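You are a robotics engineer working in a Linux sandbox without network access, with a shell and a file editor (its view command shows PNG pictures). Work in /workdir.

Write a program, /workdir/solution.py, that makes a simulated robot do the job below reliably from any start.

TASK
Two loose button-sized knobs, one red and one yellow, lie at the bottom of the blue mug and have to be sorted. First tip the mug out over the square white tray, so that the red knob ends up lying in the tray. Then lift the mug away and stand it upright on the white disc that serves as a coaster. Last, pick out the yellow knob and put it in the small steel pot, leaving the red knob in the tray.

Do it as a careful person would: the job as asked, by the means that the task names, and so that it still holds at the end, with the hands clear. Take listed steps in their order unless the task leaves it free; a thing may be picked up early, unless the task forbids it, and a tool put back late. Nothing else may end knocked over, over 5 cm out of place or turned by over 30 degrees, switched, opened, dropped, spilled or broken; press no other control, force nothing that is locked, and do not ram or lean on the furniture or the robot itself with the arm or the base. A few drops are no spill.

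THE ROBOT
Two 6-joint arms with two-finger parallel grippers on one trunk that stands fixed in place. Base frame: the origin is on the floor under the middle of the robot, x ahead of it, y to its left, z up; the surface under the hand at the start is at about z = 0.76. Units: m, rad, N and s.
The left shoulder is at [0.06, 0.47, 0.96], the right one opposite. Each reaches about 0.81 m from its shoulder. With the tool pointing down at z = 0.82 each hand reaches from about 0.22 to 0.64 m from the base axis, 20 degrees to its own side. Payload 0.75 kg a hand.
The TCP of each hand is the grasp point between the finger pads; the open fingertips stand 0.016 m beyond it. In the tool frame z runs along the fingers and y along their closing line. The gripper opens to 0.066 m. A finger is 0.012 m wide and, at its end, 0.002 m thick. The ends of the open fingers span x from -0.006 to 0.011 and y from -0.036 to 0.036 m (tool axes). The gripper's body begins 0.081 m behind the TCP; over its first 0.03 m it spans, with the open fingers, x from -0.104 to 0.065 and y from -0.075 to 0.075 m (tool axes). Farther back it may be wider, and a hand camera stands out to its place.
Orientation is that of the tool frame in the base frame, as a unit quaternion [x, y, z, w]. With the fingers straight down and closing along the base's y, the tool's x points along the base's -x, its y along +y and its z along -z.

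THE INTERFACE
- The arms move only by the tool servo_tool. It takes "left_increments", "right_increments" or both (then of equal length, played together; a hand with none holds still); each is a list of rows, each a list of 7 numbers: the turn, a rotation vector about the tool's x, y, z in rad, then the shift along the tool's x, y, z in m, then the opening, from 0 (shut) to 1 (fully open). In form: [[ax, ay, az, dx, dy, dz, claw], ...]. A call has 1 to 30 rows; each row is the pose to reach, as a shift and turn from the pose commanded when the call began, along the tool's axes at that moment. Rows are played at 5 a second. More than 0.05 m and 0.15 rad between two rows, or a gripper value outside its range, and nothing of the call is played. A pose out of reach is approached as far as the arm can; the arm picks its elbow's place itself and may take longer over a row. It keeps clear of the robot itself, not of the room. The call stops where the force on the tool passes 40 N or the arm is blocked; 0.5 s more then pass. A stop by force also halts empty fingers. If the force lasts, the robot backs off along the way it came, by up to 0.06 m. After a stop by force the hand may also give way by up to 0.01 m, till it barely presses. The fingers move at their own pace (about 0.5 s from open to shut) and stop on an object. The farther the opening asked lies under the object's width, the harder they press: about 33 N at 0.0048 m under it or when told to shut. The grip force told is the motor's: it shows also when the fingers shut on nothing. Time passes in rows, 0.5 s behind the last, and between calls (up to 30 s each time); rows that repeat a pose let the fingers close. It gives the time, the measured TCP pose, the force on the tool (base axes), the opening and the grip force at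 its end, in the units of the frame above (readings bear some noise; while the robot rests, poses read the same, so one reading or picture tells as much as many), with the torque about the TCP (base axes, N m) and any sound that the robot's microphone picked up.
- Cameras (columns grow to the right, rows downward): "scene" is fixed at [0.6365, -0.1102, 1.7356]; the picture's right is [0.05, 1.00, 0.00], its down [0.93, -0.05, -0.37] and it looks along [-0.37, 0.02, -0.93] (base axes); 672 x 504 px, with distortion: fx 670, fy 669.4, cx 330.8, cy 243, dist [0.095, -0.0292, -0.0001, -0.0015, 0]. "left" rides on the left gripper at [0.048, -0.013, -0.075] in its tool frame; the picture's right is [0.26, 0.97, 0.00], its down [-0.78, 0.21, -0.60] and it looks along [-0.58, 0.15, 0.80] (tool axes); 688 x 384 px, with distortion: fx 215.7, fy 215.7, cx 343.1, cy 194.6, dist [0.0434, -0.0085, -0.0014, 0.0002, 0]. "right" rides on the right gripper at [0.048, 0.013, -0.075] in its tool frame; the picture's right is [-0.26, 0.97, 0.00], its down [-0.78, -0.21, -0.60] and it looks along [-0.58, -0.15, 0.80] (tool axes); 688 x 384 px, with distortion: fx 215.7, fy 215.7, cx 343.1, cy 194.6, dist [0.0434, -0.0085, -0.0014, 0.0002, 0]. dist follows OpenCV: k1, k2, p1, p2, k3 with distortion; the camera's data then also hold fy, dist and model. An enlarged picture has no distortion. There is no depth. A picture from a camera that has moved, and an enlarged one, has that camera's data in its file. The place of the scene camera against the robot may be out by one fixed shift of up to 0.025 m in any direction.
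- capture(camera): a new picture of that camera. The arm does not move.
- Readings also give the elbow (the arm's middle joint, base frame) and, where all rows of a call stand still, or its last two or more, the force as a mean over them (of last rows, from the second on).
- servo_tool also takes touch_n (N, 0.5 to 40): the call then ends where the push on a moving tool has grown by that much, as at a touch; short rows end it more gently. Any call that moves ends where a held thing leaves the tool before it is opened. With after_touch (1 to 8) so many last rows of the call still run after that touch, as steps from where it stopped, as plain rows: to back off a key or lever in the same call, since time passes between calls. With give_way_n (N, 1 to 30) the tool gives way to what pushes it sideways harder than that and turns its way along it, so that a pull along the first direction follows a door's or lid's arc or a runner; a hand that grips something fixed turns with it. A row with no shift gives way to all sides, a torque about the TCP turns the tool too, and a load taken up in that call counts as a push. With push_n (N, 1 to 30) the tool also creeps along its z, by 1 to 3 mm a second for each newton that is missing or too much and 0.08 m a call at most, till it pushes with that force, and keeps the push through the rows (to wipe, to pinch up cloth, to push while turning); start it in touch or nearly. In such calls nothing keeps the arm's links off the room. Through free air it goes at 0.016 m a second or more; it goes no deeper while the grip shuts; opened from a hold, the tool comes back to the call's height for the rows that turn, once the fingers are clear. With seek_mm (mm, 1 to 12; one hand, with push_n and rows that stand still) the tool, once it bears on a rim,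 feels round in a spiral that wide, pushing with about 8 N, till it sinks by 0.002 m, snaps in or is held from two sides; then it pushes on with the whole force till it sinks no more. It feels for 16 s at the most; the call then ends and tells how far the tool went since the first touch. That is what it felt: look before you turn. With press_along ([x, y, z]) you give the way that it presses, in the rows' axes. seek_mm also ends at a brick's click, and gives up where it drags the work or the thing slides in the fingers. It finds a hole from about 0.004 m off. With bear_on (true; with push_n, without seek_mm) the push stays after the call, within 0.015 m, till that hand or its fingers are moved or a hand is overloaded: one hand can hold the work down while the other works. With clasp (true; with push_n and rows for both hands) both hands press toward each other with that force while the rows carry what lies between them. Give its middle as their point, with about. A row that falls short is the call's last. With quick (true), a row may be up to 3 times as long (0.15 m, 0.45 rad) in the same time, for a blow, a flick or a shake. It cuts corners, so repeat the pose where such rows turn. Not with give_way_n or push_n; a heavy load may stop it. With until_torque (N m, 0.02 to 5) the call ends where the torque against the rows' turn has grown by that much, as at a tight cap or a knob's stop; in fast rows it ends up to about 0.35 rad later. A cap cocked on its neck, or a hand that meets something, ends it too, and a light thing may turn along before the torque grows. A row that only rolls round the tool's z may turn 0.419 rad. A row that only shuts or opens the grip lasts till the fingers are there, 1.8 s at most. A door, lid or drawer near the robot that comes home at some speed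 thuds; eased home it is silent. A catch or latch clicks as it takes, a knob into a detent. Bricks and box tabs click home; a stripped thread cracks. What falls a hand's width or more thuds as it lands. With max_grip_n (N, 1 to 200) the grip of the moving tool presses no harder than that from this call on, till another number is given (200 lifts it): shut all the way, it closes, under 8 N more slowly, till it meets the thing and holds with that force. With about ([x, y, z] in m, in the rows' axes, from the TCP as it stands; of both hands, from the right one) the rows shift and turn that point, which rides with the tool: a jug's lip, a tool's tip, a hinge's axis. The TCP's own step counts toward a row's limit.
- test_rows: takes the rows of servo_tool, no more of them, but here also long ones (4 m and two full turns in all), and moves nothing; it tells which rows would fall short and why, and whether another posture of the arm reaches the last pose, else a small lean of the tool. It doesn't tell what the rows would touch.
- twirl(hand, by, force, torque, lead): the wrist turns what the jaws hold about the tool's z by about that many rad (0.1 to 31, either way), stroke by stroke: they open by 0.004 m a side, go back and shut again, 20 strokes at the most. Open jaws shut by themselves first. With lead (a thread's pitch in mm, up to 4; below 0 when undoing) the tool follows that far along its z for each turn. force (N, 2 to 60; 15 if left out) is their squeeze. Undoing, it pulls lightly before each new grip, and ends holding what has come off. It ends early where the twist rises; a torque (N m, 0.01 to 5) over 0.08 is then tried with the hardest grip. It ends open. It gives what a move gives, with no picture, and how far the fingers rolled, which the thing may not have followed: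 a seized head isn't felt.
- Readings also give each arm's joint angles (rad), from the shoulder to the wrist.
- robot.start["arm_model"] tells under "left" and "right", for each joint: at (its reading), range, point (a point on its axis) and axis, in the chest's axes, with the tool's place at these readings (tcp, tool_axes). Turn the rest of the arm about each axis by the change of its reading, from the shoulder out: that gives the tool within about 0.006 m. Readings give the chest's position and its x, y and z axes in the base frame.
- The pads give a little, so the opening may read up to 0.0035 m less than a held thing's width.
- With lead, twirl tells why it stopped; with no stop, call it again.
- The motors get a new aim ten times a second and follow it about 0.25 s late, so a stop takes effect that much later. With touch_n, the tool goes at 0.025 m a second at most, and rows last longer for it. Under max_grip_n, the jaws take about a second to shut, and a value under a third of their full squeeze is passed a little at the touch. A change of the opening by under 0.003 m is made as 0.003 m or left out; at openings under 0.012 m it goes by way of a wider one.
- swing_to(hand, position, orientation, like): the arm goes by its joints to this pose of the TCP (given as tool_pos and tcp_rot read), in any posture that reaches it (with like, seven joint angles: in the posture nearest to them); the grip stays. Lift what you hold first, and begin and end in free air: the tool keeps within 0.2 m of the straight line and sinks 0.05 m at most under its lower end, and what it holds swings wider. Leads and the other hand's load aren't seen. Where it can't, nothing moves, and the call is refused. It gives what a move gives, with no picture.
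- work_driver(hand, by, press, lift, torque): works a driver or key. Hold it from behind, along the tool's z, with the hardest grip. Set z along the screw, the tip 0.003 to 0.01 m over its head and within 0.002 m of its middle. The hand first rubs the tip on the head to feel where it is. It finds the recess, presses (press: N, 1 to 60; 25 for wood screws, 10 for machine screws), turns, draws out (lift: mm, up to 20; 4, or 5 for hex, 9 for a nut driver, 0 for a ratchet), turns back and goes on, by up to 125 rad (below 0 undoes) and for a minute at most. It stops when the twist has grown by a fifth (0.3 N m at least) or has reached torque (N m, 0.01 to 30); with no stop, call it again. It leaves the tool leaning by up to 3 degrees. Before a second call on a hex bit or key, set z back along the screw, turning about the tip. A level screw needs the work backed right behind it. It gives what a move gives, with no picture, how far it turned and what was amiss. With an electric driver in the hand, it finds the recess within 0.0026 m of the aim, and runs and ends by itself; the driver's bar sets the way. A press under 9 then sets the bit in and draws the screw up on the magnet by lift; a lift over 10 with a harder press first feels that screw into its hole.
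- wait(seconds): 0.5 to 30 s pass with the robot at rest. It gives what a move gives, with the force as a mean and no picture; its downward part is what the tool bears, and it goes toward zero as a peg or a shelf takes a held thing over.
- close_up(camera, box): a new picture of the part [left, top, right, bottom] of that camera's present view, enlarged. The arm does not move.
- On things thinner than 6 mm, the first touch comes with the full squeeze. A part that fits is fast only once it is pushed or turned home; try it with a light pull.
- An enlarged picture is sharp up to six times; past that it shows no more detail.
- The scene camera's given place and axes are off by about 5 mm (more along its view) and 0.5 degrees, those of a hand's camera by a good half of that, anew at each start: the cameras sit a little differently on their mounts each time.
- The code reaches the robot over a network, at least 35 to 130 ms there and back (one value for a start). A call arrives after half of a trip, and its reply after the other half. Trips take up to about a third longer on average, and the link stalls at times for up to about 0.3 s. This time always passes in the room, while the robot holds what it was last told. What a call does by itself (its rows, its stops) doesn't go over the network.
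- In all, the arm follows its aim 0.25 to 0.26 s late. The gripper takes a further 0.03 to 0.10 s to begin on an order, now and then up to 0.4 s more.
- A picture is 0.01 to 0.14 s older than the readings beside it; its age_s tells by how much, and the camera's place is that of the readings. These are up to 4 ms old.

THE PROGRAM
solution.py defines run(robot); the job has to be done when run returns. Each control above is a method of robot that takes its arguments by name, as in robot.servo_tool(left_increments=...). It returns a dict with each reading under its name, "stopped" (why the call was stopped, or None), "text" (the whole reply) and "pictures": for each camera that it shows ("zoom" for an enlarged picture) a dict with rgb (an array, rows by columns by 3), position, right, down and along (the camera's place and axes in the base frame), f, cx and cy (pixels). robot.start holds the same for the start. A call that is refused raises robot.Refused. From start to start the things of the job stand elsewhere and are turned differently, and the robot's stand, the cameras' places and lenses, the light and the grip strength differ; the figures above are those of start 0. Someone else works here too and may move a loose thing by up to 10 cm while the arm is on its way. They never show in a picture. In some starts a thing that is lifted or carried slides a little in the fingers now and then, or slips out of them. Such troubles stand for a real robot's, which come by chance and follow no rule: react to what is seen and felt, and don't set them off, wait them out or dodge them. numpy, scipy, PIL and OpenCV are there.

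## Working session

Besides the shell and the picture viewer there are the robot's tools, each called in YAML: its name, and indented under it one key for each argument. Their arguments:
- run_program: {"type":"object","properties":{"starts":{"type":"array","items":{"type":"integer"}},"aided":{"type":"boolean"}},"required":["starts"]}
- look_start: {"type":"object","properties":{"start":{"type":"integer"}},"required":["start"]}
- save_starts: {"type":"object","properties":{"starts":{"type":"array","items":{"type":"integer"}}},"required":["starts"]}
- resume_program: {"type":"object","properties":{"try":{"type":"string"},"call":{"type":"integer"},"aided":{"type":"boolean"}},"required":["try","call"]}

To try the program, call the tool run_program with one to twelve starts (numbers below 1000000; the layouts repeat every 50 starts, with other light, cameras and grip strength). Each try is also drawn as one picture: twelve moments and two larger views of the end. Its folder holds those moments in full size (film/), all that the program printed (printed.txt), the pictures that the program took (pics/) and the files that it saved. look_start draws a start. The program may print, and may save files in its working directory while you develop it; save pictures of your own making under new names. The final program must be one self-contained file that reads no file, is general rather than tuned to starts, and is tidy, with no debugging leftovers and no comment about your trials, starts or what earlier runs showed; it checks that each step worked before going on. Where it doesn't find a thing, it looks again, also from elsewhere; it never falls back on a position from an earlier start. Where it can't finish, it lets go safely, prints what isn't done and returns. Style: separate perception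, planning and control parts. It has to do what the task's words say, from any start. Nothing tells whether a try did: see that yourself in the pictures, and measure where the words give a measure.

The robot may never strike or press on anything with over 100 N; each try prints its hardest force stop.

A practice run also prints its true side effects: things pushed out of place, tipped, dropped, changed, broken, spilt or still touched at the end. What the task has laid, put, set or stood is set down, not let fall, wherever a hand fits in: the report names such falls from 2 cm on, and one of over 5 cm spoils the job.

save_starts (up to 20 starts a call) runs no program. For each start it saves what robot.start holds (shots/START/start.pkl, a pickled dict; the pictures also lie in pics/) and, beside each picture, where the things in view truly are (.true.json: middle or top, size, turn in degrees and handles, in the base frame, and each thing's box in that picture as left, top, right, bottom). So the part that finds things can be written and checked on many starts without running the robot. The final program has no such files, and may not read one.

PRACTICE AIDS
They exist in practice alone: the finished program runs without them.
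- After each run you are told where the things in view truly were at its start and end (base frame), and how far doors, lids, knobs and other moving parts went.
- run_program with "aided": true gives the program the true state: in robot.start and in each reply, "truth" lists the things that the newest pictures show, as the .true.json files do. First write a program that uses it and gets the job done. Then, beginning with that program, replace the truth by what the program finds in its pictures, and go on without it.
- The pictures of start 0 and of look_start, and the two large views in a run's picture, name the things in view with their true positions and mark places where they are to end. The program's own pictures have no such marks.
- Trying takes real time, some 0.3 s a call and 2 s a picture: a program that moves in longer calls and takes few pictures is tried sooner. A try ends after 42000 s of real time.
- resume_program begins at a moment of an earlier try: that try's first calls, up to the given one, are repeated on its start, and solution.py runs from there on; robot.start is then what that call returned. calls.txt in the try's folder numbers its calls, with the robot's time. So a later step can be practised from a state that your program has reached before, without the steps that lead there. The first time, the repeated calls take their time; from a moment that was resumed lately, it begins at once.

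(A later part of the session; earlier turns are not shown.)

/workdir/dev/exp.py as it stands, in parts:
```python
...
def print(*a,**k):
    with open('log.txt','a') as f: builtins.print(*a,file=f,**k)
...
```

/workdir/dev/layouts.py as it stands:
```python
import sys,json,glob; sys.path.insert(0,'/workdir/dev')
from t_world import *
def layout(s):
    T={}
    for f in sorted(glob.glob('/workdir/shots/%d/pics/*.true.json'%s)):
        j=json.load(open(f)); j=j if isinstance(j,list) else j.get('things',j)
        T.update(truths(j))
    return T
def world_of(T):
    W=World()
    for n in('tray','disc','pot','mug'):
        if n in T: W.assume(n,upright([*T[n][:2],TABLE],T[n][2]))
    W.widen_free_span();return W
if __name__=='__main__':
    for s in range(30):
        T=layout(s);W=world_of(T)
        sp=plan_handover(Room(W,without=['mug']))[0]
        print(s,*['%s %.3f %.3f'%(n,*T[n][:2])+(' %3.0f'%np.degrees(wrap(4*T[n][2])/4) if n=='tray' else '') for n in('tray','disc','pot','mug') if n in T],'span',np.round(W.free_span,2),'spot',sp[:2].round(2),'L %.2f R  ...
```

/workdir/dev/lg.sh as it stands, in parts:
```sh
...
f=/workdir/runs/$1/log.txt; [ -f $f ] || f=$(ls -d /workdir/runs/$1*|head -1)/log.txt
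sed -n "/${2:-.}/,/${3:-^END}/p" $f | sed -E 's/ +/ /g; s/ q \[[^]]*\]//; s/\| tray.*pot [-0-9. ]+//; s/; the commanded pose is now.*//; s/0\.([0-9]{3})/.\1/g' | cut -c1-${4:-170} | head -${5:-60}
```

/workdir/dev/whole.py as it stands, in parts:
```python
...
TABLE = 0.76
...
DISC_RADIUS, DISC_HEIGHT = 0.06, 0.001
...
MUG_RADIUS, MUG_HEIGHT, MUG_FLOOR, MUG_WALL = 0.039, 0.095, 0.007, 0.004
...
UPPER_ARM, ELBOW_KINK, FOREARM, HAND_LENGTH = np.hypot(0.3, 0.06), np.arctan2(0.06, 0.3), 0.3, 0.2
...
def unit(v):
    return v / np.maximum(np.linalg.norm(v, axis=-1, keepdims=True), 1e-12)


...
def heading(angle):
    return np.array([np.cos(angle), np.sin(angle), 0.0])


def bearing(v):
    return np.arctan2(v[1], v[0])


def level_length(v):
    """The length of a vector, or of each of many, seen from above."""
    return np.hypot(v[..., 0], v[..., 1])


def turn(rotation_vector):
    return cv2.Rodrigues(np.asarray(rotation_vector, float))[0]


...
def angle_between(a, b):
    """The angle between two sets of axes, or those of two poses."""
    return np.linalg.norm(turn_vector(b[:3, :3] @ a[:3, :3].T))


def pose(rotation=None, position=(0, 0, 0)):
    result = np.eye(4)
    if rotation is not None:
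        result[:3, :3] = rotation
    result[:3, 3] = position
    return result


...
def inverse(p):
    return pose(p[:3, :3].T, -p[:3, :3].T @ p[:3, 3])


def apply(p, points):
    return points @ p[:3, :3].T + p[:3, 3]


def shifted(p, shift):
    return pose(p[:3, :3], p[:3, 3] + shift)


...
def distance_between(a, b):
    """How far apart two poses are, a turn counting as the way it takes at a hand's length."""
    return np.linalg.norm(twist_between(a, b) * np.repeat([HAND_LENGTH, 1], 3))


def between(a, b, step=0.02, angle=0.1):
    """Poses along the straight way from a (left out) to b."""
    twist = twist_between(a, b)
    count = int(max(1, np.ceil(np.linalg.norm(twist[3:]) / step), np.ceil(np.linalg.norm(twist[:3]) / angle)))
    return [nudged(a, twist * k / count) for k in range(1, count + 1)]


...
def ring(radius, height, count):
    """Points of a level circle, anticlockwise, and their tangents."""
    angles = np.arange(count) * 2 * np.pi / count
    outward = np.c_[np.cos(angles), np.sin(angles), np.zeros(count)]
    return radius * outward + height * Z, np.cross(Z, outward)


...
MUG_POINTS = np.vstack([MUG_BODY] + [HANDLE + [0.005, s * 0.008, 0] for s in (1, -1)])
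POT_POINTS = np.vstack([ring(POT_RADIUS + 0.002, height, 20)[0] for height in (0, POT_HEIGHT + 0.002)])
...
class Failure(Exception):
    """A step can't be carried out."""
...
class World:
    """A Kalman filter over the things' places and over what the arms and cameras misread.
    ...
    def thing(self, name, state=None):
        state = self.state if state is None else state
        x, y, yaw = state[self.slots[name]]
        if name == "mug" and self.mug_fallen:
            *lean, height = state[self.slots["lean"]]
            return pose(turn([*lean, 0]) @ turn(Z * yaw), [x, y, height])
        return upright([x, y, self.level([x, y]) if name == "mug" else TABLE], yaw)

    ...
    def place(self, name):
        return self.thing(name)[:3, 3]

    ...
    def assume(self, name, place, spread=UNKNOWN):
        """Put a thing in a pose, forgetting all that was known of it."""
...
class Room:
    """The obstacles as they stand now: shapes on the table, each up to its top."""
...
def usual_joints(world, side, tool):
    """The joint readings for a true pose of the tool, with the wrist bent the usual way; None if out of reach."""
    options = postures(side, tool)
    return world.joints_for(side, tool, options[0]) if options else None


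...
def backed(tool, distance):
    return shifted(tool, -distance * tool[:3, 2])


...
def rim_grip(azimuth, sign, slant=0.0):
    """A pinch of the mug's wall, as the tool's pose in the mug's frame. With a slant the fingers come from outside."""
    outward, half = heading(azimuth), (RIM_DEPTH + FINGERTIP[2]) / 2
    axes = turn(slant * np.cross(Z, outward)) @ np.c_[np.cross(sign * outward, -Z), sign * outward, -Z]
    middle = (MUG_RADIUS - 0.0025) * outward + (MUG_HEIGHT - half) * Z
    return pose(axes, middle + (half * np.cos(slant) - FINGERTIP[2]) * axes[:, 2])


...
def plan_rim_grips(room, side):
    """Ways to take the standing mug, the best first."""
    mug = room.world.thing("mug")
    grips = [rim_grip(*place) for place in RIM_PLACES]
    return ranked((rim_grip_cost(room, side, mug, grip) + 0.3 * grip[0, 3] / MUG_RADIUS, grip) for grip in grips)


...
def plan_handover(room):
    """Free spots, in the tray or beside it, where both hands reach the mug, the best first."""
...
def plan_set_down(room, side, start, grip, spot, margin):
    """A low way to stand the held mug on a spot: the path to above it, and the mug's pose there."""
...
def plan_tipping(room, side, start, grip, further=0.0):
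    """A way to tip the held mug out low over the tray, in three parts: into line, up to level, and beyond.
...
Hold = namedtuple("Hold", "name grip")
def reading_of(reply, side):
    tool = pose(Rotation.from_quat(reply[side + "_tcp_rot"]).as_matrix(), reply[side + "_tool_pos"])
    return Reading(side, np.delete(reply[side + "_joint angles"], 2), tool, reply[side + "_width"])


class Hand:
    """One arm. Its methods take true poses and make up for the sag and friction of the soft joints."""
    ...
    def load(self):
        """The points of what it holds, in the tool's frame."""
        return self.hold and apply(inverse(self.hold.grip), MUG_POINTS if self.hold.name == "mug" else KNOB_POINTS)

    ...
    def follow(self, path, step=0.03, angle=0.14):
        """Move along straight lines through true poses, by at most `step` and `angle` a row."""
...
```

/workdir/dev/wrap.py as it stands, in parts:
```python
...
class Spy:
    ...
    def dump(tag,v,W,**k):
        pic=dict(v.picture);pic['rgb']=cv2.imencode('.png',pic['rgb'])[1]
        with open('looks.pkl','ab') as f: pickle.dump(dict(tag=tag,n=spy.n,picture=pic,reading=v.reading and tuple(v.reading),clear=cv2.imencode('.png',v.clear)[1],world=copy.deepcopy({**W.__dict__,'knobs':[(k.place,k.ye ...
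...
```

View /tmp/m.png

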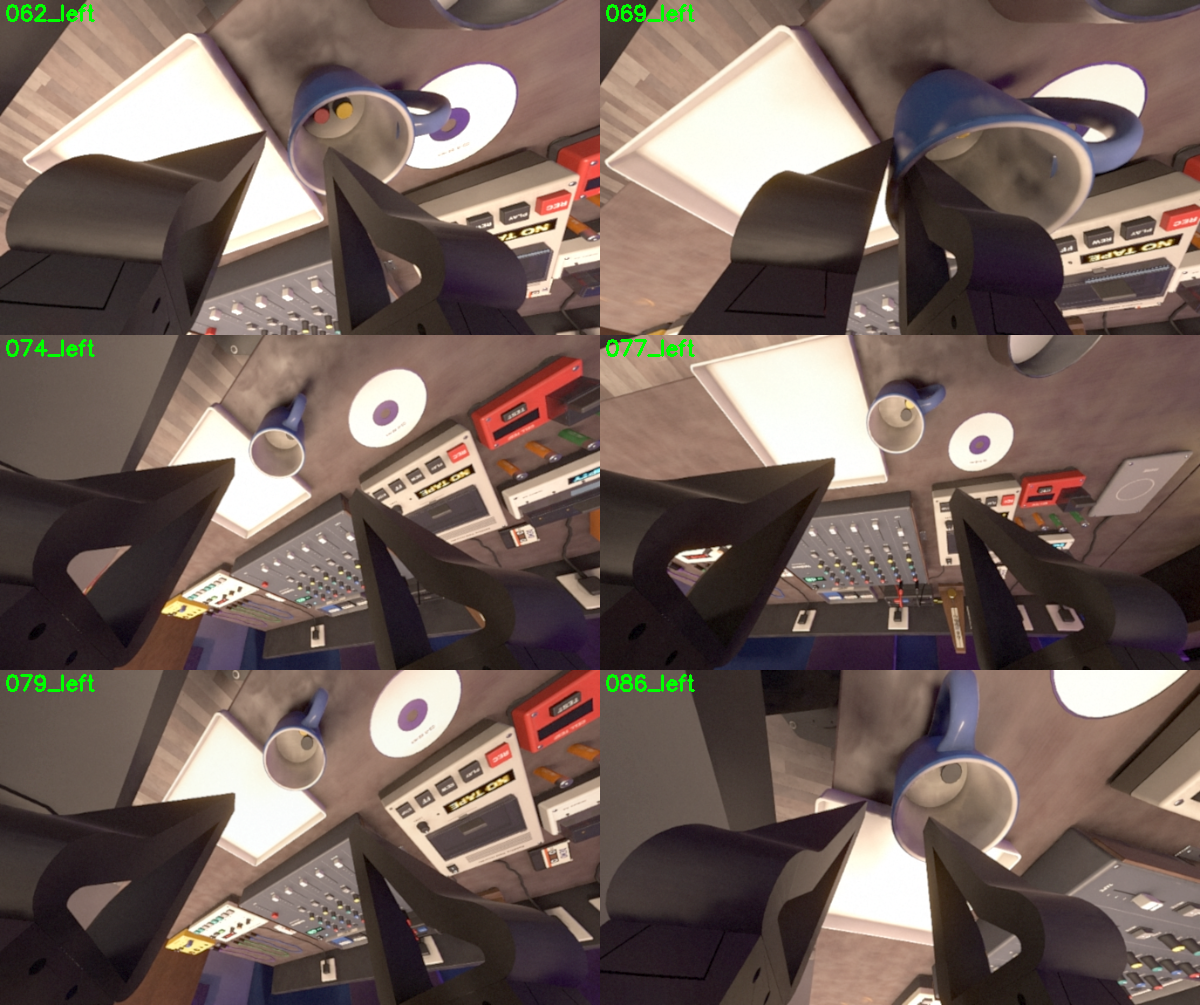

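```bash
cd /workdir; nproc; cat > dev/t_chain.py <<'E'
"""offline: the planning chain on true layouts, some with things moved"""
import os;os.environ['OMP_NUM_THREADS']=os.environ['OPENBLAS_NUM_THREADS']='1'
import sys,time,pickle; sys.path.insert(0,'/workdir/dev')
from layouts import *
from multiprocessing import Pool
def variant(s,k):
    T=layout(s)
    if k==0: return T
    rng=np.random.default_rng(s*100+k);W0=world_of(T)
    for _ in range(500):
        U={n:v.copy() for n,v in T.items()}
        n=['tray','tray','pot','mug'][k%4]
        U[n][:2]+=rng.uniform(.04,.1)*heading(rng.uniform(0,7))[:2];U['mug'][2]=rng.uniform(0,7)
        W=world_of(U)
        if W.free_span[0]<W0.free_span[0]-.02 or W.free_span[1]>W0.free_span[1]+.01: continue
        tr=inverse(W.thing('tray'))
        out=lambda P:np.abs(apply(tr,P)[:,:2]).max(axis=1).min()>.125
        if out(apply(W.thing('mug'),MUG_POINTS)) and out(apply(W.thing('pot'),POT_POINTS)) and out(W.place('disc')+ring(.06,0,20)[0]) and level_length(W.place('pot')-W.place('disc'))>.11: return U
    return T
def stats(W,side,path,grip):
    q=[usual_joints(W,side,t) for t in path]
    return min(x[2] for x in q if x is not None),max(apply(t@inverse(grip),MUG_POINTS)[:,2].min() for t in path)-TABLE
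def chain(a):
    import chain_impl
    t0=time.process_time();r=dict(case=a);W=world_of(variant(*a))
    try: chain_impl.chain(W,r,stats)
    except Failure as e: r['fail']=str(e)
    r['t']=time.process_time()-t0;return r
if __name__=='__main__':
    cases=[(s,k) for s in range(30) for k in range(int(sys.argv[2]))] if len(sys.argv)<4 else [tuple(map(int,c.split(','))) for c in sys.argv[3:]]
    with Pool(os.cpu_count()) as p: R=p.map(chain,cases,1)
    pickle.dump(R,open('/tmp/chain_%s.pkl'%sys.argv[1],'wb'))
    print('cases',len(R),'time med %.1f max %.1f'%(np.median([r['t'] for r in R]),max(r['t'] for r in R)),'fails',[(r['case'],r['fail']) for r in R if 'fail' in r])
    for key in('takeR','carry','takeL','line','tilt','beyond','disc'):
        S=[(r[key],r['case']) for r in R if key in r]
        if not S: continue
        q=np.array([s[0][0] for s in S]);h=np.array([s[0][1] for s in S])
        print('%-7s n=%d elbow min %.2f p10 %.2f med %.2f n<.65: %d | height med %.3f p90 %.3f max %.3f n>.07: %d'%(key,len(S),q.min(),np.percentile(q,10),np.median(q),(q<.65).sum(),np.median(h),np.percentile(h,90),h.max(),(h>.07).sum()),'worst',S[q.argmin()][1],S[h.argmax()][1])
    for key in('miss','lip'):
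        v=np.array([r[key] for r in R if key in r]);print(key,np.percentile(v,[50,90,100]).round(3))
E
cat > dev/chain_impl.py <<'E'
from whole import *
def take(W,side,r,key,suits,stats):
    room=Room(W,without=['mug']);grip=next((g for g in plan_rim_grips(room,side) if suits(room,g)),None)
    if grip is not None:
        tool=W.thing('mug')@grip;r[key]=(stats(W,side,[backed(tool,.075)],grip)[0],0);return grip
def stand(W,side,start,grip,spots):
    room=Room(W)
    way=next(filter(None,(plan_set_down(room,side,start,grip,s,m) for s,m in itertools.product(spots,(.02,.008)))),None)
    if way is None: raise Failure('no set down')
    return way
def chain(W,r,stats):
    tips=lambda room,g: plan_tipping(room,'left',backed(W.thing('mug')@g,.03),g)
    grip=take(W,'left',r,'takeL',tips,stats)
    if grip is None:
        g=take(W,'right',r,'takeR',lambda *a:True,stats)
        if g is None: raise Failure('R no grip')
        start=backed(W.thing('mug')@g,.03);W.known.discard('mug')
        path,mug=stand(W,'right',start,g,plan_handover(Room(W)));r['carry']=stats(W,'right',path+[backed(mug@g,.05)][:0],g)
        W.assume('mug',mug);r['spot']=mug[:2,3]
        grip=take(W,'left',r,'takeL',tips,stats)
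        if grip is None: raise Failure('L no grip')
    start=backed(W.thing('mug')@grip,.03);W.known.discard('mug')
    plan=plan_tipping(Room(W),'left',start,grip)
    for k,p in zip(('line','tilt','beyond'),plan): r[k]=stats(W,'left',p,grip)
    m=plan[2][5]@inverse(grip);lip=apply(m,MUG_HEIGHT*Z-MUG_RADIUS*heading(bearing(grip[:3,3])))
    r['lip']=lip[2]-TABLE;r['miss']=level_length(lip+.045*unit(m[:3,2]*[1,1,0])-W.place('tray'))
    path,mug=stand(W,'left',shifted(plan[1][0],.015*Z),grip,[W.place('disc')+DISC_HEIGHT*Z]);r['disc']=stats(W,'left',path,grip)
E
time python3 dev/t_chain.py old 4
```

```text
2
cases 120 time med 1.6 max 7.6 fails [((11, 1), 'L no grip')]
takeR   n=120 elbow min 1.08 p10 1.50 med 1.84 n<.65: 0 | height med 0.000 p90 0.000 max 0.000 n>.07: 0 worst (12, 0) (0, 0)
carry   n=120 elbow min 0.65 p10 0.91 med 1.24 n<.65: 2 | height med 0.050 p90 0.098 max 0.099 n>.07: 30 worst (20, 0) (20, 0)
takeL   n=119 elbow min 0.41 p10 0.83 med 1.02 n<.65: 1 | height med 0.000 p90 0.000 max 0.000 n>.07: 0 worst (20, 2) (0, 0)
line    n=119 elbow min 0.53 p10 0.85 med 1.05 n<.65: 1 | height med 0.058 p90 0.099 max 0.114 n>.07: 30 worst (20, 2) (20, 0)
tilt    n=119 elbow min 0.53 p10 0.85 med 1.06 n<.65: 1 | height med 0.058 p90 0.099 max 0.112 n>.07: 44 worst (20, 2) (20, 0)
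beyond  n=119 elbow min 1.11 p10 1.21 med 1.44 n<.65: 0 | height med 0.075 p90 0.099 max 0.123 n>.07: 67 worst (20, 2) (5, 1)
disc    n=119 elbow min 0.45 p10 0.81 med 1.02 n<.65: 3 | height med 0.073 p90 0.114 max 0.127 n>.07: 101 worst (20, 2) (20, 0)
miss [0.025 0.034 0.085]
lip [0.048 0.062 0.082]
real	1m55.281s
user	3m46.662s
sys	0m0.202s
```

```bash
cd /workdir; d=$(ls -d runs/037_start22*); sed -n '82,127p' $d/calls.txt | sed 's/ s servo_tool//; s/ s capture/c/' | tr '\n' ';'; echo; for r in 021_start54 025_start61 031_start54 032_start100; do echo == $r; grep -B1 -A1 'passed its limit' runs/$r/log.txt | sed -E 's/ +/ /g; s/\(left hand\).*//; s/\| tray.*//' | cut -c1-150; done; ls $d/film
```

```text
82 132.5c;83 132.7c;84 139.4;85 144.5;86 149.7;87 152.1;88 153.7 s wait;89 157.7;90 159.1;91 160.7;92 160.8c;93 161.0c;94 162.5;95 163.8;96 165.1;97 165.2c;98 165.4c;99 166.9;100 168.1;101 169.5;102 169.6c;103 169.8c;104 171.3;105 172.6;106 173.8;107 173.9c;108 174.1c;109 175.5;110 176.8;111 178.2;112 178.3c;113 178.5c;114 179.9;115 181.3;116 182.8;117 182.9c;118 183.1c;119 184.6;120 185.9;121 187.5;122 187.6c;123 187.7c;124 189.3;125 196.0;126 198.2;127 198.3c;
== 021_start54
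 l follow #452 at [ 0.364 -0.04 0.825] err [ 1.8 -3. 1.2] 0.6° q [ 1. 1.1 0.5 -0. 1.5 -1. ] w 17.2 F 6
 !! #453 t=688.1 stopped in row 2 
 l settle x1 #453 FAILED at [ 0.364 -0.04 0.825] err [-1.3 1.5 -4.5] 0.6° q [ 1. 1.1 0.6 0. 1.5 -1. ] w 17.2 F 13
--
> count_knobs #453 t=688.1
 !! #454 t=689.2 stopped in row 3 
 l follow #454 FAILED at [0.23 0.32 1.17] err [ 135.5 -358.9 -331.6] 102.1° q [ 1. 1.1 0.6 -0. 1.5 -1. ] w 65.9 F 37
--
 knobs #461 scene -> [ 0.239 -0.081 0.772] t96 y0 | knob 0.374 -0.003 0.772 t180 y-115 | knob 0.292 -0.036 0.772 t180 y-28
 !! #462 t=691.9 stopped in row 4 
 l follow #462 FAILED at [ 0.298 -0.034 0.884] err [ 63.8 -7.9 -32.4] 48.1° q [ 1. 1. 0.6 -0. 1.5 -0.9] w 65.9 F 36
--
 l follow #589 at [ 0.303 -0.05 0.823] err [ 0.7 -1. -1. ] 0.3° q [ 1.1 1. 0.8 0. 1.4 -0.9] w 16.8 F 35
 !! #590 t=882.7 stopped in row 5 
 l follow #590 FAILED at [ 0.303 -0.05 0.783] err [0.7 1.5 1.6] 0.3° q [ 1.1 1. 0.8 0. 1.3 -0.9] w 16.8 F 5
== 025_start61
 held #85 depth 21.4 turn [ 0. -1.3 2.1] | mug 0.490 -0.063 0.845 t1 y-113 | knob 0.423 0.066 0.773 t97 y-93 | knob 0.388 -0.058 0.773 t97 y176
 !! #86 t=155.7 stopped in row 9 (right hand): the force on the tool passed its limit at 40 N (the readings are from after the stop); the commanded po
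 !! #87 t=156.8 stopped in row 3 (right hand): the force on the tool passed its limit at 40 N (the readings are from after the stop); the commanded po
 r follow #88 at [ 0.369 -0.026 0.867] err [5.3 0.7 6.1] 1.2° q [ 1. 0.7 1.1 -0.1 1.3 1.1] w 3.5 F 30
== 031_start54
> inspect #15 t=160.4
 !! #16 t=162.0 stopped in row 4 
 l follow #17 at [0.23 0.32 1.17] err [0.8 0.2 1.4] 0.9° q [ 0.8 -0.5 1.7 -0.1 1.8 0.5] w 65.9 F 10
== 032_start100
> rest_mug #144 t=253.4
 !! #145 t=257.6 stopped in row 19 
 l follow #147 at [0.483 0.116 0.943] err [-3.6 -2. 1.7] 1.7° q [ 0.7 0.7 0.8 -0. 1.6 0.9] w 3.8 F 28
00_0s.png
01_14s.png
02_34s.png
03_60s.png
04_87s.png
05_115s.png
06_144s.png
07_165s.png
08_183s.png
09_219s.png
10_243s.png
11_277s.png
```

```bash
cd /workdir; cat > solution.py <<'E'
import sys; sys.path.insert(0,'/workdir/dev')
from whole import *
np.set_printoptions(precision=3,suppress=True,linewidth=200)
def run(robot):
    f=open('log.txt','w')
    def show(tag,r):
        print(tag,'F',np.round(r['left_force']),'T',np.round(r['left_wrist_torque'],2),'p',np.array(r['left_tool_pos']),'q',np.delete(r['left_joint angles'],2),r['stopped'],file=f,flush=True)
    r=robot.start;print(r['text'][:700],file=f);show('start',r)
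    print('z',reading_of(r,'left').tool[:3,2],file=f)
    r=robot.wait(seconds=1);show('wait',r)
    robot.close_up(camera='scene',box=[200,200,520,440]);robot.capture(camera='right')
    for d in (Z,Z,Z,-Z,Y,-Y,-X,X):
        R=reading_of(r,'left').tool[:3,:3]
        r=robot.servo_tool(left_increments=[[0,0,0,*(R.T@d*.004*k),0] for k in(1,2,3,3)]);show(str(d),r)
E
```

```text
(no output)
```

resume_program:
  try: "037_start22"
  call: 89
  aided: true

```text
start 22: the program ran to its end; ended at 171 s after 11 calls; force stops 1, the hardest at 40 N; side effects: tea mug tipped; tea mug is still touched; picture: runs/040_start22/film.png
truly, at the start (base frame, m): mug middle [0.332, -0.344, 0.807], turned 102.0 degrees; badge tub middle [0.329, -0.114, 0.775], turned -4.0 degrees; spare knob middle [0.338, -0.372, 0.775], turned 102.0 degrees; badge tub top [0.329, -0.114, 0.763], turned -4.0 degrees; blank disc middle [0.43, 0.12, 0.761], turned -90.0 degrees; spare knob middle [0.334, -0.35, 0.775], turned 102.0 degrees; cleaning pot middle [0.278, 0.126, 0.803], turned -31.0 degrees; drum machine first step key middle [0.529, -0.546, 0.808], slid to -0.0 (shut 0.0, open 0.003); cassette recorder stop key middle [0.53, 0.043, 0.819], slid to -0.0 (shut 0.0, open 0.003); mixer sixth channel fader middle [0.554, -0.335, 0.829], slid to 0.0 (shut 0.0, open 0.066); cassette recorder forward key middle [0.53, 0.074, 0.819], slid to -0.0 (shut 0.0, open 0.003); drum machine second step key middle [0.529, -0.581, 0.808], slid to -0.0 (shut 0.0, open 0.003); cassette recorder rewind key middle [0.53, 0.105, 0.819], slid to -0.0 (shut 0.0, open 0.003); drum machine third step key middle [0.529, -0.617, 0.808], slid to -0.0 (shut 0.0, open 0.003); mixer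 second channel fader middle [0.554, -0.119, 0.829], slid to 0.0 (shut 0.0, open 0.066); mixer fifth channel fader middle [0.554, -0.281, 0.829], slid to 0.0 (shut 0.0, open 0.066)
truly, at the end (base frame, m): mug middle [0.282, -0.225, 0.851], turned 178.0 degrees; badge tub middle [0.341, -0.187, 0.775], turned -1.0 degrees; spare knob middle [0.28, -0.294, 0.773], turned 97.0 degrees; badge tub top [0.341, -0.187, 0.763], turned -1.0 degrees; blank disc middle [0.43, 0.12, 0.761], turned -90.0 degrees; spare knob middle [0.297, -0.114, 0.772], turned 110.0 degrees; cleaning pot middle [0.265, 0.162, 0.803], turned -34.0 degrees; mixer third channel fader middle [0.554, -0.173, 0.829], slid to 0.0 (shut 0.0, open 0.066); mixer fourth channel fader middle [0.554, -0.227, 0.829], slid to 0.0 (shut 0.0, open 0.066); mixer second channel fader middle [0.554, -0.119, 0.829], slid to 0.0 (shut 0.0, open 0.066); mixer fifth channel fader middle [0.554, -0.281, 0.829], slid to 0.0 (shut 0.0, open 0.066); mixer sixth channel fader middle [0.554, -0.335, 0.829], slid to 0.0 (shut 0.0, open 0.066); mixer first channel fader middle [0.587, -0.065, 0.829], slid to 0.033 (shut 0.0, open 0.066); cassette recorder stop key middle [0.53, 0.043, 0.819], slid to -0.0 (shut 0.0, open 0.003); cassette recorder forward key middle [0.53, 0.074, 0.819], slid to -0.0 (shut 0.0, open 0.003); mixer third channel mute switch middle [0.657, -0.173, 0.827], turned to -7.0 degrees (shut -7.0, open 7.0)
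truly, parts that move: drum machine first step key slides from 0 (shut) to 3 (open) mm: -0 at the start, -0 to -0 on the way, -0 at the end; cassette recorder stop key slides from 0 (shut) to 3 (open) mm: -0 at the start, -0 to -0 on the way, -0 at the end; mixer sixth channel fader slides from 0 (shut) to 66 (open) mm: 0 at the start, 0 to 0 on the way, 0 at the end; cassette recorder forward key slides from 0 (shut) to 3 (open) mm: -0 at the start, -0 to -0 on the way, -0 at the end; drum machine second step key slides from 0 (shut) to 3 (open) mm: -0 at the start, -0 to -0 on the way, -0 at the end; cassette recorder rewind key slides from 0 (shut) to 3 (open) mm: -0 at the start, -0 to -0 on the way, -0 at the end; drum machine third step key slides from 0 (shut) to 3 (open) mm: -0 at the start, -0 to -0 on the way, -0 at the end; mixer second channel fader slides from 0 (shut) to 66 (open) mm: 0 at the start, 0 to 0 on the way, 0 at the end
```

```bash
cd /workdir; cat runs/040_start22/log.txt | cut -c1-220; ls runs/040_start22/pics | tail -3; python3 - <<E
import cv2,glob,numpy as np
f=sorted(glob.glob('runs/040_start22/pics/*.png'))[-2:]
cv2.imwrite('/tmp/m.png',np.hstack([cv2.resize(cv2.imread(x),(660,480)) for x in f]))
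E
```

```text
time: 157.7
left_tool_pos: [0.2862, -0.2039, 0.8607]
left_tcp_rot: [-0.043, -0.695, 0.718, -0.022]
left_force: [-3.1, 5.8, 1.6]
left_wrist_torque: [0.53, -0.09, 0.17]
left_width: 0.0042
left_grasp_force: 33.2
left_joint angles: [1.115, 1.101, 0.0, 1.145, 2.459, 0.84, -1.15]
left_elbow: [0.19, 0.206, 1.042]
right_tool_pos: [0.2267, -0.3163, 1.1718]
right_tcp_rot: [-0.138, 0.985, 0.02, 0.101]
right_force: [-0.6, 0.8, -0.3]
right_wrist_torque: [-0.02, 0.0, 0.0]
right_width: 0.0659
right_grasp_force: 0.0
right_joint angles: [0.833, -0.485, 0.0, 1.665, -0.101, 1.778, 0.524]
right_elbow: [0.001, -0.5349, 1.2531]
left joints allow a turn about the tool's z of: [1.92, -4.189]
chest position: [-0.000
start F [-3.  6.  2.] T [ 0.53 -0.09  0.17] p [ 0.286 -0.204  0.861] q [ 1.115  1.101  1.145  2.459  0.84  -1.15 ] stopped in row 17 (left hand): the force on the tool passed its limit at 40 N (the readings are from afte
z [-0.031 -0.999  0.031]
wait F [-4.  6.  1.] T [ 0.58 -0.09  0.14] p [ 0.286 -0.204  0.861] q [ 1.115  1.103  1.145  2.461  0.84  -1.15 ] None
[0. 0. 1.] F [  7. -16. -13.] T [-0.23  0.   -0.1 ] p [ 0.285 -0.202  0.856] q [ 1.114  1.101  1.157  2.461  0.841 -1.148] None
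[0. 0. 1.] F [  9. -20. -19.] T [-0.32  0.06 -0.16] p [ 0.285 -0.201  0.86 ] q [ 1.114  1.086  1.171  2.45   0.831 -1.136] None
[0. 0. 1.] F [  9. -17. -17.] T [-0.33  0.01 -0.14] p [ 0.285 -0.201  0.872] q [ 1.114  1.054  1.187  2.443  0.819 -1.124] None
[-0. -0. -1.] F [-2.  5. -3.] T [ 0.57 -0.11  0.16] p [ 0.285 -0.201  0.874] q [ 1.114  1.054  1.187  2.447  0.822 -1.133] None
[0. 1. 0.] F [ 11. -21. -17.] T [ 0.61 -0.09  0.17] p [ 0.284 -0.19   0.858] q [ 1.107  1.054  1.244  2.457  0.859 -1.155] None
[-0. -1. -0.] F [-6. 13. -2.] T [-0.33  0.03 -0.16] p [ 0.287 -0.201  0.877] q [ 1.112  1.052  1.183  2.45   0.829 -1.136] None
[-1. -0. -0.] F [  8. -16. -12.] T [ 0.33 -0.08  0.05] p [ 0.276 -0.202  0.87 ] q [ 1.131  1.052  1.206  2.48   0.829 -1.162] None
[1. 0. 0.] F [-6. 13. -1.] T [-0.32  0.04 -0.18] p [ 0.285 -0.202  0.878] q [ 1.115  1.052  1.182  2.447  0.827 -1.133] None
115_zoom.png
116_right.json
116_right.png
```

View /tmp/m.png

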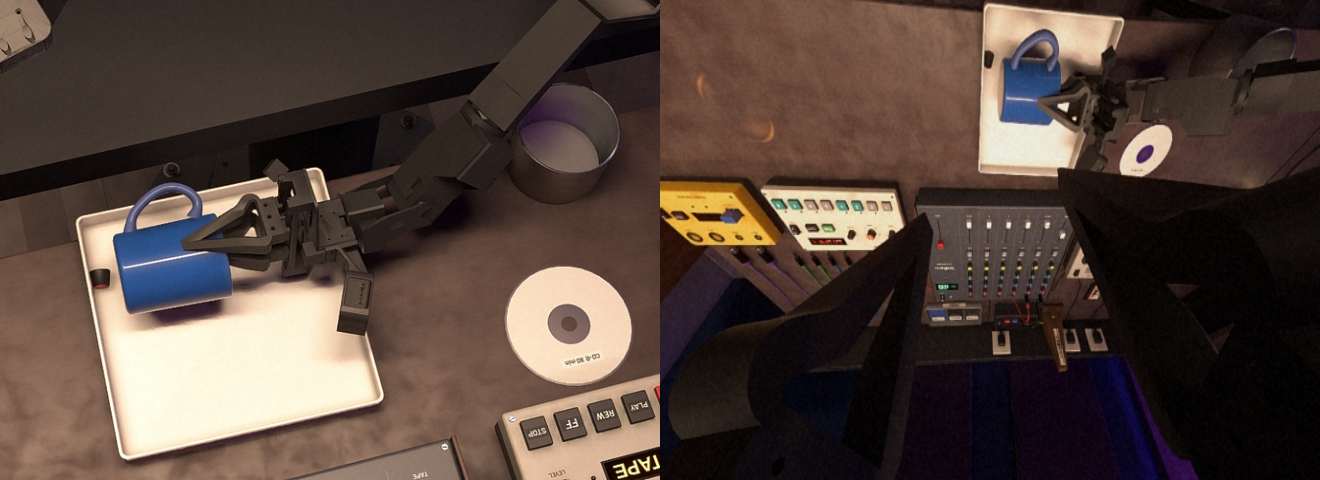

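```bash
cd /workdir; cat > solution.py <<'E'
import sys; sys.path.insert(0,'/workdir/dev')
from whole import *
np.set_printoptions(precision=3,suppress=True,linewidth=200)
def run(robot):
    f=open('log.txt','w');W=World();h=Hand(robot,W,'left');h.opening=0.0;h.hold=Hold('mug',rim_grip(0,1))
    sv=robot.servo_tool
    class R:
        def servo_tool(s,**k):
            r=sv(**k);print('   ',len(k['left_increments']),'t %.1f'%r['time'],np.round(r['left_force']),np.delete(r['left_joint angles'],2),(r['stopped'] or '')[:18],file=f,flush=True);return r
    h.robot=R()
    a=shifted(h.tool,.01*Z)
    b=pose(turn(np.cross(a[:3,2],-Z)*np.pi/2)@a[:3,:3],[.31,-.01,.9])
    wr=[backed(t,HAND_LENGTH)[:3,3] for t in(a,b)];path=[]
    for s,t in zip(np.linspace(0,1,26)[1:],between(a,b,1,angle_between(a,b)/24.99)):
        t[:2,3]=(wr[0]+s*(wr[1]-wr[0])+HAND_LENGTH*t[:3,2])[:2];t[2,3]+=.02*np.sin(np.pi*s);path.append(t)
    for ang in(.1,.055,.03,.018):
        print('angle',ang,file=f);ok=h.follow(path,step=ang*.27,angle=ang);print(' ->',ok,file=f)
        k=np.argmin([distance_between(h.tool,t) for t in path])
        h.follow(path[k::-1]+[a],step=.015,angle=.07)
E
```

```text
(no output)
```

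resume_program:
  try: "037_start22"
  call: 89
  aided: true

```text
start 22: the program ran to its end; ended at 181 s after 17 calls; force stops 14, the hardest at 40 N; side effects: tea mug tipped; tea mug is still touched; picture: runs/041_start22/film.png
truly, at the start (base frame, m): mug middle [0.332, -0.344, 0.807], turned 102.0 degrees; badge tub middle [0.329, -0.114, 0.775], turned -4.0 degrees; spare knob middle [0.338, -0.372, 0.775], turned 102.0 degrees; badge tub top [0.329, -0.114, 0.763], turned -4.0 degrees; blank disc middle [0.43, 0.12, 0.761], turned -90.0 degrees; spare knob middle [0.334, -0.35, 0.775], turned 102.0 degrees; cleaning pot middle [0.278, 0.126, 0.803], turned -31.0 degrees; drum machine first step key middle [0.529, -0.546, 0.808], slid to -0.0 (shut 0.0, open 0.003); cassette recorder stop key middle [0.53, 0.043, 0.819], slid to -0.0 (shut 0.0, open 0.003); mixer sixth channel fader middle [0.554, -0.335, 0.829], slid to 0.0 (shut 0.0, open 0.066); cassette recorder forward key middle [0.53, 0.074, 0.819], slid to -0.0 (shut 0.0, open 0.003); drum machine second step key middle [0.529, -0.581, 0.808], slid to -0.0 (shut 0.0, open 0.003); cassette recorder rewind key middle [0.53, 0.105, 0.819], slid to -0.0 (shut 0.0, open 0.003); drum machine third step key middle [0.529, -0.617, 0.808], slid to -0.0 (shut 0.0, open 0.003); mixer second channel fader middle [0.554, -0.119, 0.829], slid to 0.0 (shut 0.0, open 0.066); mixer fifth channel fader middle [0.554, -0.281, 0.829], slid to 0.0 (shut 0.0, open 0.066)
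truly, at the end (base frame, m): mug middle [0.29, -0.232, 0.864], turned 180.0 degrees; badge tub middle [0.341, -0.187, 0.775], turned -1.0 degrees; spare knob middle [0.28, -0.294, 0.773], turned 97.0 degrees; badge tub top [0.341, -0.187, 0.763], turned -1.0 degrees; blank disc middle [0.43, 0.12, 0.761], turned -90.0 degrees; spare knob middle [0.295, -0.105, 0.772], turned 109.0 degrees; cleaning pot middle [0.265, 0.162, 0.803], turned -34.0 degrees; mixer fourth channel fader middle [0.554, -0.227, 0.829], slid to 0.0 (shut 0.0, open 0.066); mixer third channel fader middle [0.554, -0.173, 0.829], slid to 0.0 (shut 0.0, open 0.066); mixer fifth channel fader middle [0.554, -0.281, 0.829], slid to 0.0 (shut 0.0, open 0.066); mixer second channel fader middle [0.554, -0.119, 0.829], slid to 0.0 (shut 0.0, open 0.066); mixer sixth channel fader middle [0.554, -0.335, 0.829], slid to 0.0 (shut 0.0, open 0.066); mixer first channel fader middle [0.587, -0.065, 0.829], slid to 0.033 (shut 0.0, open 0.066); cassette recorder stop key middle [0.53, 0.043, 0.819], slid to -0.0 (shut 0.0, open 0.003); mixer fourth channel mute switch middle [0.657, -0.227, 0.827], turned to -7.0 degrees (shut -7.0, open 7.0); mixer third channel mute switch middle [0.657, -0.173, 0.827], turned to -7.0 degrees (shut -7.0, open 7.0)
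truly, parts that move: drum machine first step key slides from 0 (shut) to 3 (open) mm: -0 at the start, -0 to -0 on the way, -0 at the end; cassette recorder stop key slides from 0 (shut) to 3 (open) mm: -0 at the start, -0 to -0 on the way, -0 at the end; mixer sixth channel fader slides from 0 (shut) to 66 (open) mm: 0 at the start, 0 to 0 on the way, 0 at the end; cassette recorder forward key slides from 0 (shut) to 3 (open) mm: -0 at the start, -0 to -0 on the way, -0 at the end; drum machine second step key slides from 0 (shut) to 3 (open) mm: -0 at the start, -0 to -0 on the way, -0 at the end; cassette recorder rewind key slides from 0 (shut) to 3 (open) mm: -0 at the start, -0 to -0 on the way, -0 at the end; drum machine third step key slides from 0 (shut) to 3 (open) mm: -0 at the start, -0 to -0 on the way, -0 at the end; mixer second channel fader slides from 0 (shut) to 66 (open) mm: 0 at the start, 0 to 0 on the way, 0 at the end
```

```bash
cd /workdir; cat runs/041_start22/log.txt | cut -c1-220
```

```text
angle 0.1
    27 t 158.8 [-3.  5.  5.] [ 1.115  1.084  1.161  2.419  0.796 -1.121] stopped in row 3 (
    27 t 160.1 [-7. 12.  6.] [ 1.114  1.077  1.173  2.41   0.78  -1.117] stopped in row 4 (
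    27 t 161.4 [-2.  4.  4.] [ 1.115  1.066  1.173  2.379  0.752 -1.087] stopped in row 4 (
 -> False
    6 t 163.2 [-8. 19.  7.] [ 1.114  1.072  1.141  2.45   0.833 -1.143] 
angle 0.055
    30 t 164.4 [-5. 11.  3.] [ 1.114  1.07   1.171  2.409  0.785 -1.105] stopped in row 3 (
    30 t 165.9 [0. 2. 1.] [ 1.114  1.068  1.171  2.374  0.75  -1.08 ] stopped in row 5 (
    30 t 167.1 [-2.  2.  1.] [ 1.114  1.066  1.182  2.395  0.77  -1.098] stopped in row 4 (
 -> False
    5 t 168.7 [-8. 17.  6.] [ 1.112  1.068  1.133  2.443  0.829 -1.138] 
angle 0.03
    30 t 170.1 [-7. 16.  5.] [ 1.11   1.068  1.147  2.417  0.798 -1.122] stopped in row 4 (
    30 t 171.6 [-1. -1. -1.] [ 1.11   1.066  1.15   2.403  0.791 -1.108] stopped in row 5 (
    30 t 173.1 [-1.  1.  1.] [ 1.11   1.063  1.154  2.405  0.785 -1.11 ] stopped in row 5 (
 -> False
    4 t 174.3 [ 1. -4. -2.] [ 1.114  1.061  1.162  2.407  0.782 -1.11 ] stopped in row 4 (
    2 t 175.3 [-8. 17.  5.] [ 1.114  1.061  1.152  2.442  0.822 -1.138] 
angle 0.018
    30 t 176.6 [-6. 11.  3.] [ 1.114  1.061  1.161  2.416  0.794 -1.117] stopped in row 3 (
    30 t 177.8 [-2.  0. -1.] [ 1.114  1.058  1.168  2.389  0.764 -1.1  ] stopped in row 4 (
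    30 t 179.2 [ 0. -2. -1.] [ 1.114  1.056  1.173  2.391  0.757 -1.096] stopped in row 4 (
 -> False
    5 t 180.8 [-7. 16.  6.] [ 1.11   1.063  1.138  2.454  0.836 -1.147] 
```

```bash
cd /workdir; python3 - <<'E'
s=open('solution.py').read()
s=s[:s.index("    for ang in")]+'''    pl=h.play
    for lim in(.006,.01,.015,.022,.045):
        def play(aims):
            out=[h.aim]
            for x in aims: out+=between(out[-1],x,lim,.145)
            return pl(out[1:])
        h.play=play
        print('limit',lim,file=f);ok=h.follow(path[:10],step=.015,angle=.055);print(' ->',ok,file=f)
        k=np.argmin([distance_between(h.tool,t) for t in path])
        h.follow(path[k::-1]+[a],step=.015,angle=.07)
'''
open('solution.py','w').write(s)
E
```

```text
(no output)
```

resume_program:
  try: "037_start22"
  call: 89
  aided: true

```text
start 22: the program ran to its end; ended at 206 s after 20 calls; force stops 13, the hardest at 40 N; side effects: tea mug tipped; tea mug is still touched; picture: runs/042_start22/film.png
truly, at the start (base frame, m): mug middle [0.332, -0.344, 0.807], turned 102.0 degrees; badge tub middle [0.329, -0.114, 0.775], turned -4.0 degrees; spare knob middle [0.338, -0.372, 0.775], turned 102.0 degrees; badge tub top [0.329, -0.114, 0.763], turned -4.0 degrees; blank disc middle [0.43, 0.12, 0.761], turned -90.0 degrees; spare knob middle [0.334, -0.35, 0.775], turned 102.0 degrees; cleaning pot middle [0.278, 0.126, 0.803], turned -31.0 degrees; drum machine first step key middle [0.529, -0.546, 0.808], slid to -0.0 (shut 0.0, open 0.003); cassette recorder stop key middle [0.53, 0.043, 0.819], slid to -0.0 (shut 0.0, open 0.003); mixer sixth channel fader middle [0.554, -0.335, 0.829], slid to 0.0 (shut 0.0, open 0.066);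 cassette recorder forward key middle [0.53, 0.074, 0.819], slid to -0.0 (shut 0.0, open 0.003); drum machine second step key middle [0.529, -0.581, 0.808], slid to -0.0 (shut 0.0, open 0.003); cassette recorder rewind key middle [0.53, 0.105, 0.819], slid to -0.0 (shut 0.0, open 0.003); drum machine third step key middle [0.529, -0.617, 0.808], slid to -0.0 (shut 0.0, open 0.003); mixer second channel fader middle [0.554, -0.119, 0.829], slid to 0.0 (shut 0.0, open 0.066); mixer fifth channel fader middle [0.554, -0.281, 0.829], slid to 0.0 (shut 0.0, open 0.066)
truly, at the end (base frame, m): mug middle [0.288, -0.231, 0.858], turned 180.0 degrees; badge tub middle [0.341, -0.187, 0.775], turned -1.0 degrees; spare knob middle [0.28, -0.294, 0.773], turned 97.0 degrees; badge tub top [0.341, -0.187, 0.763], turned -1.0 degrees; blank disc middle [0.43, 0.12, 0.761], turned -90.0 degrees; spare knob middle [0.298, -0.115, 0.772], turned 110.0 degrees; cleaning pot middle [0.265, 0.162, 0.803], turned -34.0 degrees; mixer fourth channel fader middle [0.554, -0.227, 0.829], slid to 0.0 (shut 0.0, open 0.066); mixer third channel fader middle [0.554, -0.173, 0.829], slid to 0.0 (shut 0.0, open 0.066); mixer fifth channel fader middle [0.554, -0.281, 0.829], slid to 0.0 (shut 0.0, open 0.066); mixer second channel fader middle [0.554, -0.119, 0.829], slid to 0.0 (shut 0.0, open 0.066); mixer sixth channel fader middle [0.554, -0.335, 0.829], slid to 0.0 (shut 0.0, open 0.066); mixer first channel fader middle [0.587, -0.065, 0.829], slid to 0.033 (shut 0.0, open 0.066); cassette recorder stop key middle [0.53, 0.043, 0.819], slid to -0.0 (shut 0.0, open 0.003); mixer fourth channel mute switch middle [0.657, -0.227, 0.827], turned to -7.0 degrees (shut -7.0, open 7.0);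 mixer third channel mute switch middle [0.657, -0.173, 0.827], turned to -7.0 degrees (shut -7.0, open 7.0)
truly, parts that move: drum machine first step key slides from 0 (shut) to 3 (open) mm: -0 at the start, -0 to -0 on the way, -0 at the end; cassette recorder stop key slides from 0 (shut) to 3 (open) mm: -0 at the start, -0 to -0 on the way, -0 at the end; mixer sixth channel fader slides from 0 (shut) to 66 (open) mm: 0 at the start, 0 to 0 on the way, 0 at the end; cassette recorder forward key slides from 0 (shut) to 3 (open) mm: -0 at the start, -0 to -0 on the way, -0 at the end; drum machine second step key slides from 0 (shut) to 3 (open) mm: -0 at the start, -0 to -0 on the way, -0 at the end; cassette recorder rewind key slides from 0 (shut) to 3 (open) mm: -0 at the start, -0 to -0 on the way, -0 at the end; drum machine third step key slides from 0 (shut) to 3 (open) mm: -0 at the start, -0 to -0 on the way, -0 at the end; mixer second channel fader slides from 0 (shut) to 66 (open) mm: 0 at the start, 0 to 0 on the way, 0 at the end
```

```bash
cd /workdir; cat runs/042_start22/log.txt | cut -c1-220
```

```text
limit 0.006
    30 t 164.3 [  2.  -7. -12.] [1.1   0.756 1.203 1.203 0.459 0.023] 
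    2 t 165.4 [  4. -10. -12.] [1.098 0.745 1.197 1.114 0.473 0.106] 
 -> True
    23 t 170.6 [-8. 19.  7.] [ 1.114  1.061  1.138  2.463  0.836 -1.152] 
limit 0.01
    26 t 172.8 [-3.  7.  2.] [ 1.114  1.054  1.159  2.407  0.787 -1.114] stopped in row 8 (
    26 t 175.0 [-3.  6.  2.] [ 1.114  1.049  1.157  2.414  0.789 -1.112] stopped in row 8 (
    26 t 180.8 [  1.  -2. -13.] [1.098 0.757 1.178 1.068 0.482 0.155] 
 -> True
    17 t 184.8 [-9. 18.  7.] [ 1.114  1.063  1.133  2.449  0.826 -1.141] 
limit 0.015
    24 t 186.5 [-2.  5.  1.] [ 1.114  1.061  1.138  2.416  0.789 -1.112] stopped in row 6 (
    24 t 188.2 [-2.  4.  1.] [ 1.114  1.054  1.157  2.412  0.798 -1.121] stopped in row 6 (
    24 t 190.0 [-6. 10.  2.] [ 1.114  1.052  1.157  2.41   0.785 -1.108] stopped in row 6 (
 -> False
    8 t 192.2 [-10.  18.   7.] [ 1.114  1.065  1.133  2.445  0.833 -1.141] 
limit 0.022
    24 t 193.8 [-7. 12.  3.] [ 1.114  1.063  1.152  2.416  0.801 -1.112] stopped in row 5 (
    24 t 195.6 [-5. 10.  2.] [ 1.114  1.056  1.162  2.402  0.77  -1.112] stopped in row 7 (
    24 t 197.4 [-6. 11.  2.] [ 1.114  1.054  1.161  2.423  0.805 -1.121] stopped in row 6 (
 -> False
    7 t 199.4 [-9. 18.  6.] [ 1.114  1.059  1.136  2.45   0.834 -1.147] 
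limit 0.045
    22 t 200.7 [-3.  6.  1.] [ 1.114  1.058  1.147  2.419  0.798 -1.126] stopped in row 4 (
    22 t 202.1 [-7. 14.  4.] [ 1.112  1.058  1.159  2.405  0.785 -1.107] stopped in row 4 (
    22 t 203.6 [-2.  4.  1.] [ 1.112  1.056  1.161  2.396  0.768 -1.1  ] stopped in row 5 (
 -> False
    4 t 204.8 [ 2. -5. -2.] [ 1.112  1.054  1.168  2.402  0.77  -1.108] stopped in row 4 (
    2 t 205.8 [-8. 18.  6.] [ 1.114  1.063  1.147  2.449  0.826 -1.14 ] 
```

```bash
cd /workdir; cat dev/ed.py; cp -r dev/src /tmp/src_v1; python3 - <<'E'
import pickle,numpy as np
R=pickle.load(open('/tmp/chain_old.pkl','rb'))
for r in R:
    if 'line' in r and r['line'][1]>.07 and r['case'][1]<2: print(r['case'],r.get('spot',np.zeros(2)).round(2),*['%s %.2f %.3f'%(k,*r[k]) for k in('carry','line','tilt','disc') if k in r])
E
```

```text
def sub(p,*pairs):
    import glob
    p=glob.glob('/workdir/dev/src/%s*'%p)[0];s=open(p).read()
    for a,b in zip(pairs[::2],pairs[1::2]):
        assert s.count(a)==1,(p,a,s.count(a))
        s=s.replace(a,b)
    open(p,'w').write(s)
(3, 1) [0.31 0.04] carry 1.10 0.098 line 1.07 0.113 tilt 1.08 0.108 disc 1.04 0.123
(4, 1) [ 0.3  -0.06] carry 1.52 0.050 line 0.85 0.097 tilt 0.85 0.097 disc 0.80 0.112
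(5, 0) [0.28 0.07] carry 0.95 0.050 line 1.40 0.102 tilt 1.27 0.102 disc 1.32 0.117
(15, 0) [0.28 0.09] carry 0.81 0.050 line 1.41 0.099 tilt 1.24 0.099 disc 1.33 0.114
(15, 1) [ 0.3  -0.01] carry 1.13 0.050 line 1.20 0.097 tilt 1.20 0.097 disc 1.17 0.112
(16, 0) [0.28 0.08] carry 0.91 0.090 line 1.44 0.083 tilt 1.24 0.083 disc 1.21 0.098
(17, 1) [0.28 0.08] carry 0.90 0.069 line 1.37 0.099 tilt 1.35 0.099 disc 1.33 0.114
(20, 0) [0.33 0.06] carry 0.65 0.099 line 1.24 0.114 tilt 1.15 0.112 disc 1.13 0.127
(21, 0) [0.29 0.01] carry 1.16 0.050 line 1.30 0.086 tilt 1.30 0.086 disc 1.27 0.101
(22, 0) [ 0.29 -0.07] carry 1.70 0.050 line 0.71 0.103 tilt 0.71 0.103 disc 0.65 0.118
(22, 1) [0.33 0.01] carry 1.23 0.050 line 0.87 0.103 tilt 0.87 0.103 disc 0.82 0.118
(24, 0) [0.28 0.09] carry 0.78 0.050 line 1.52 0.087 tilt 1.33 0.087 disc 1.15 0.102
(24, 1) [0.29 0.02] carry 1.29 0.050 line 1.00 0.090 tilt 1.00 0.090 disc 0.96 0.105
(25, 0) [ 0.29 -0.02] carry 1.41 0.087 line 0.85 0.074 tilt 0.85 0.074 disc 0.80 0.089
(27, 0) [ 0.3  -0.03] carry 1.31 0.050 line 1.08 0.097 tilt 1.08 0.097 disc 1.04 0.112
(27, 1) [0.28 0.1 ] carry 0.68 0.050 line 1.56 0.087 tilt 1.37 0.087 disc 1.15 0.102
```

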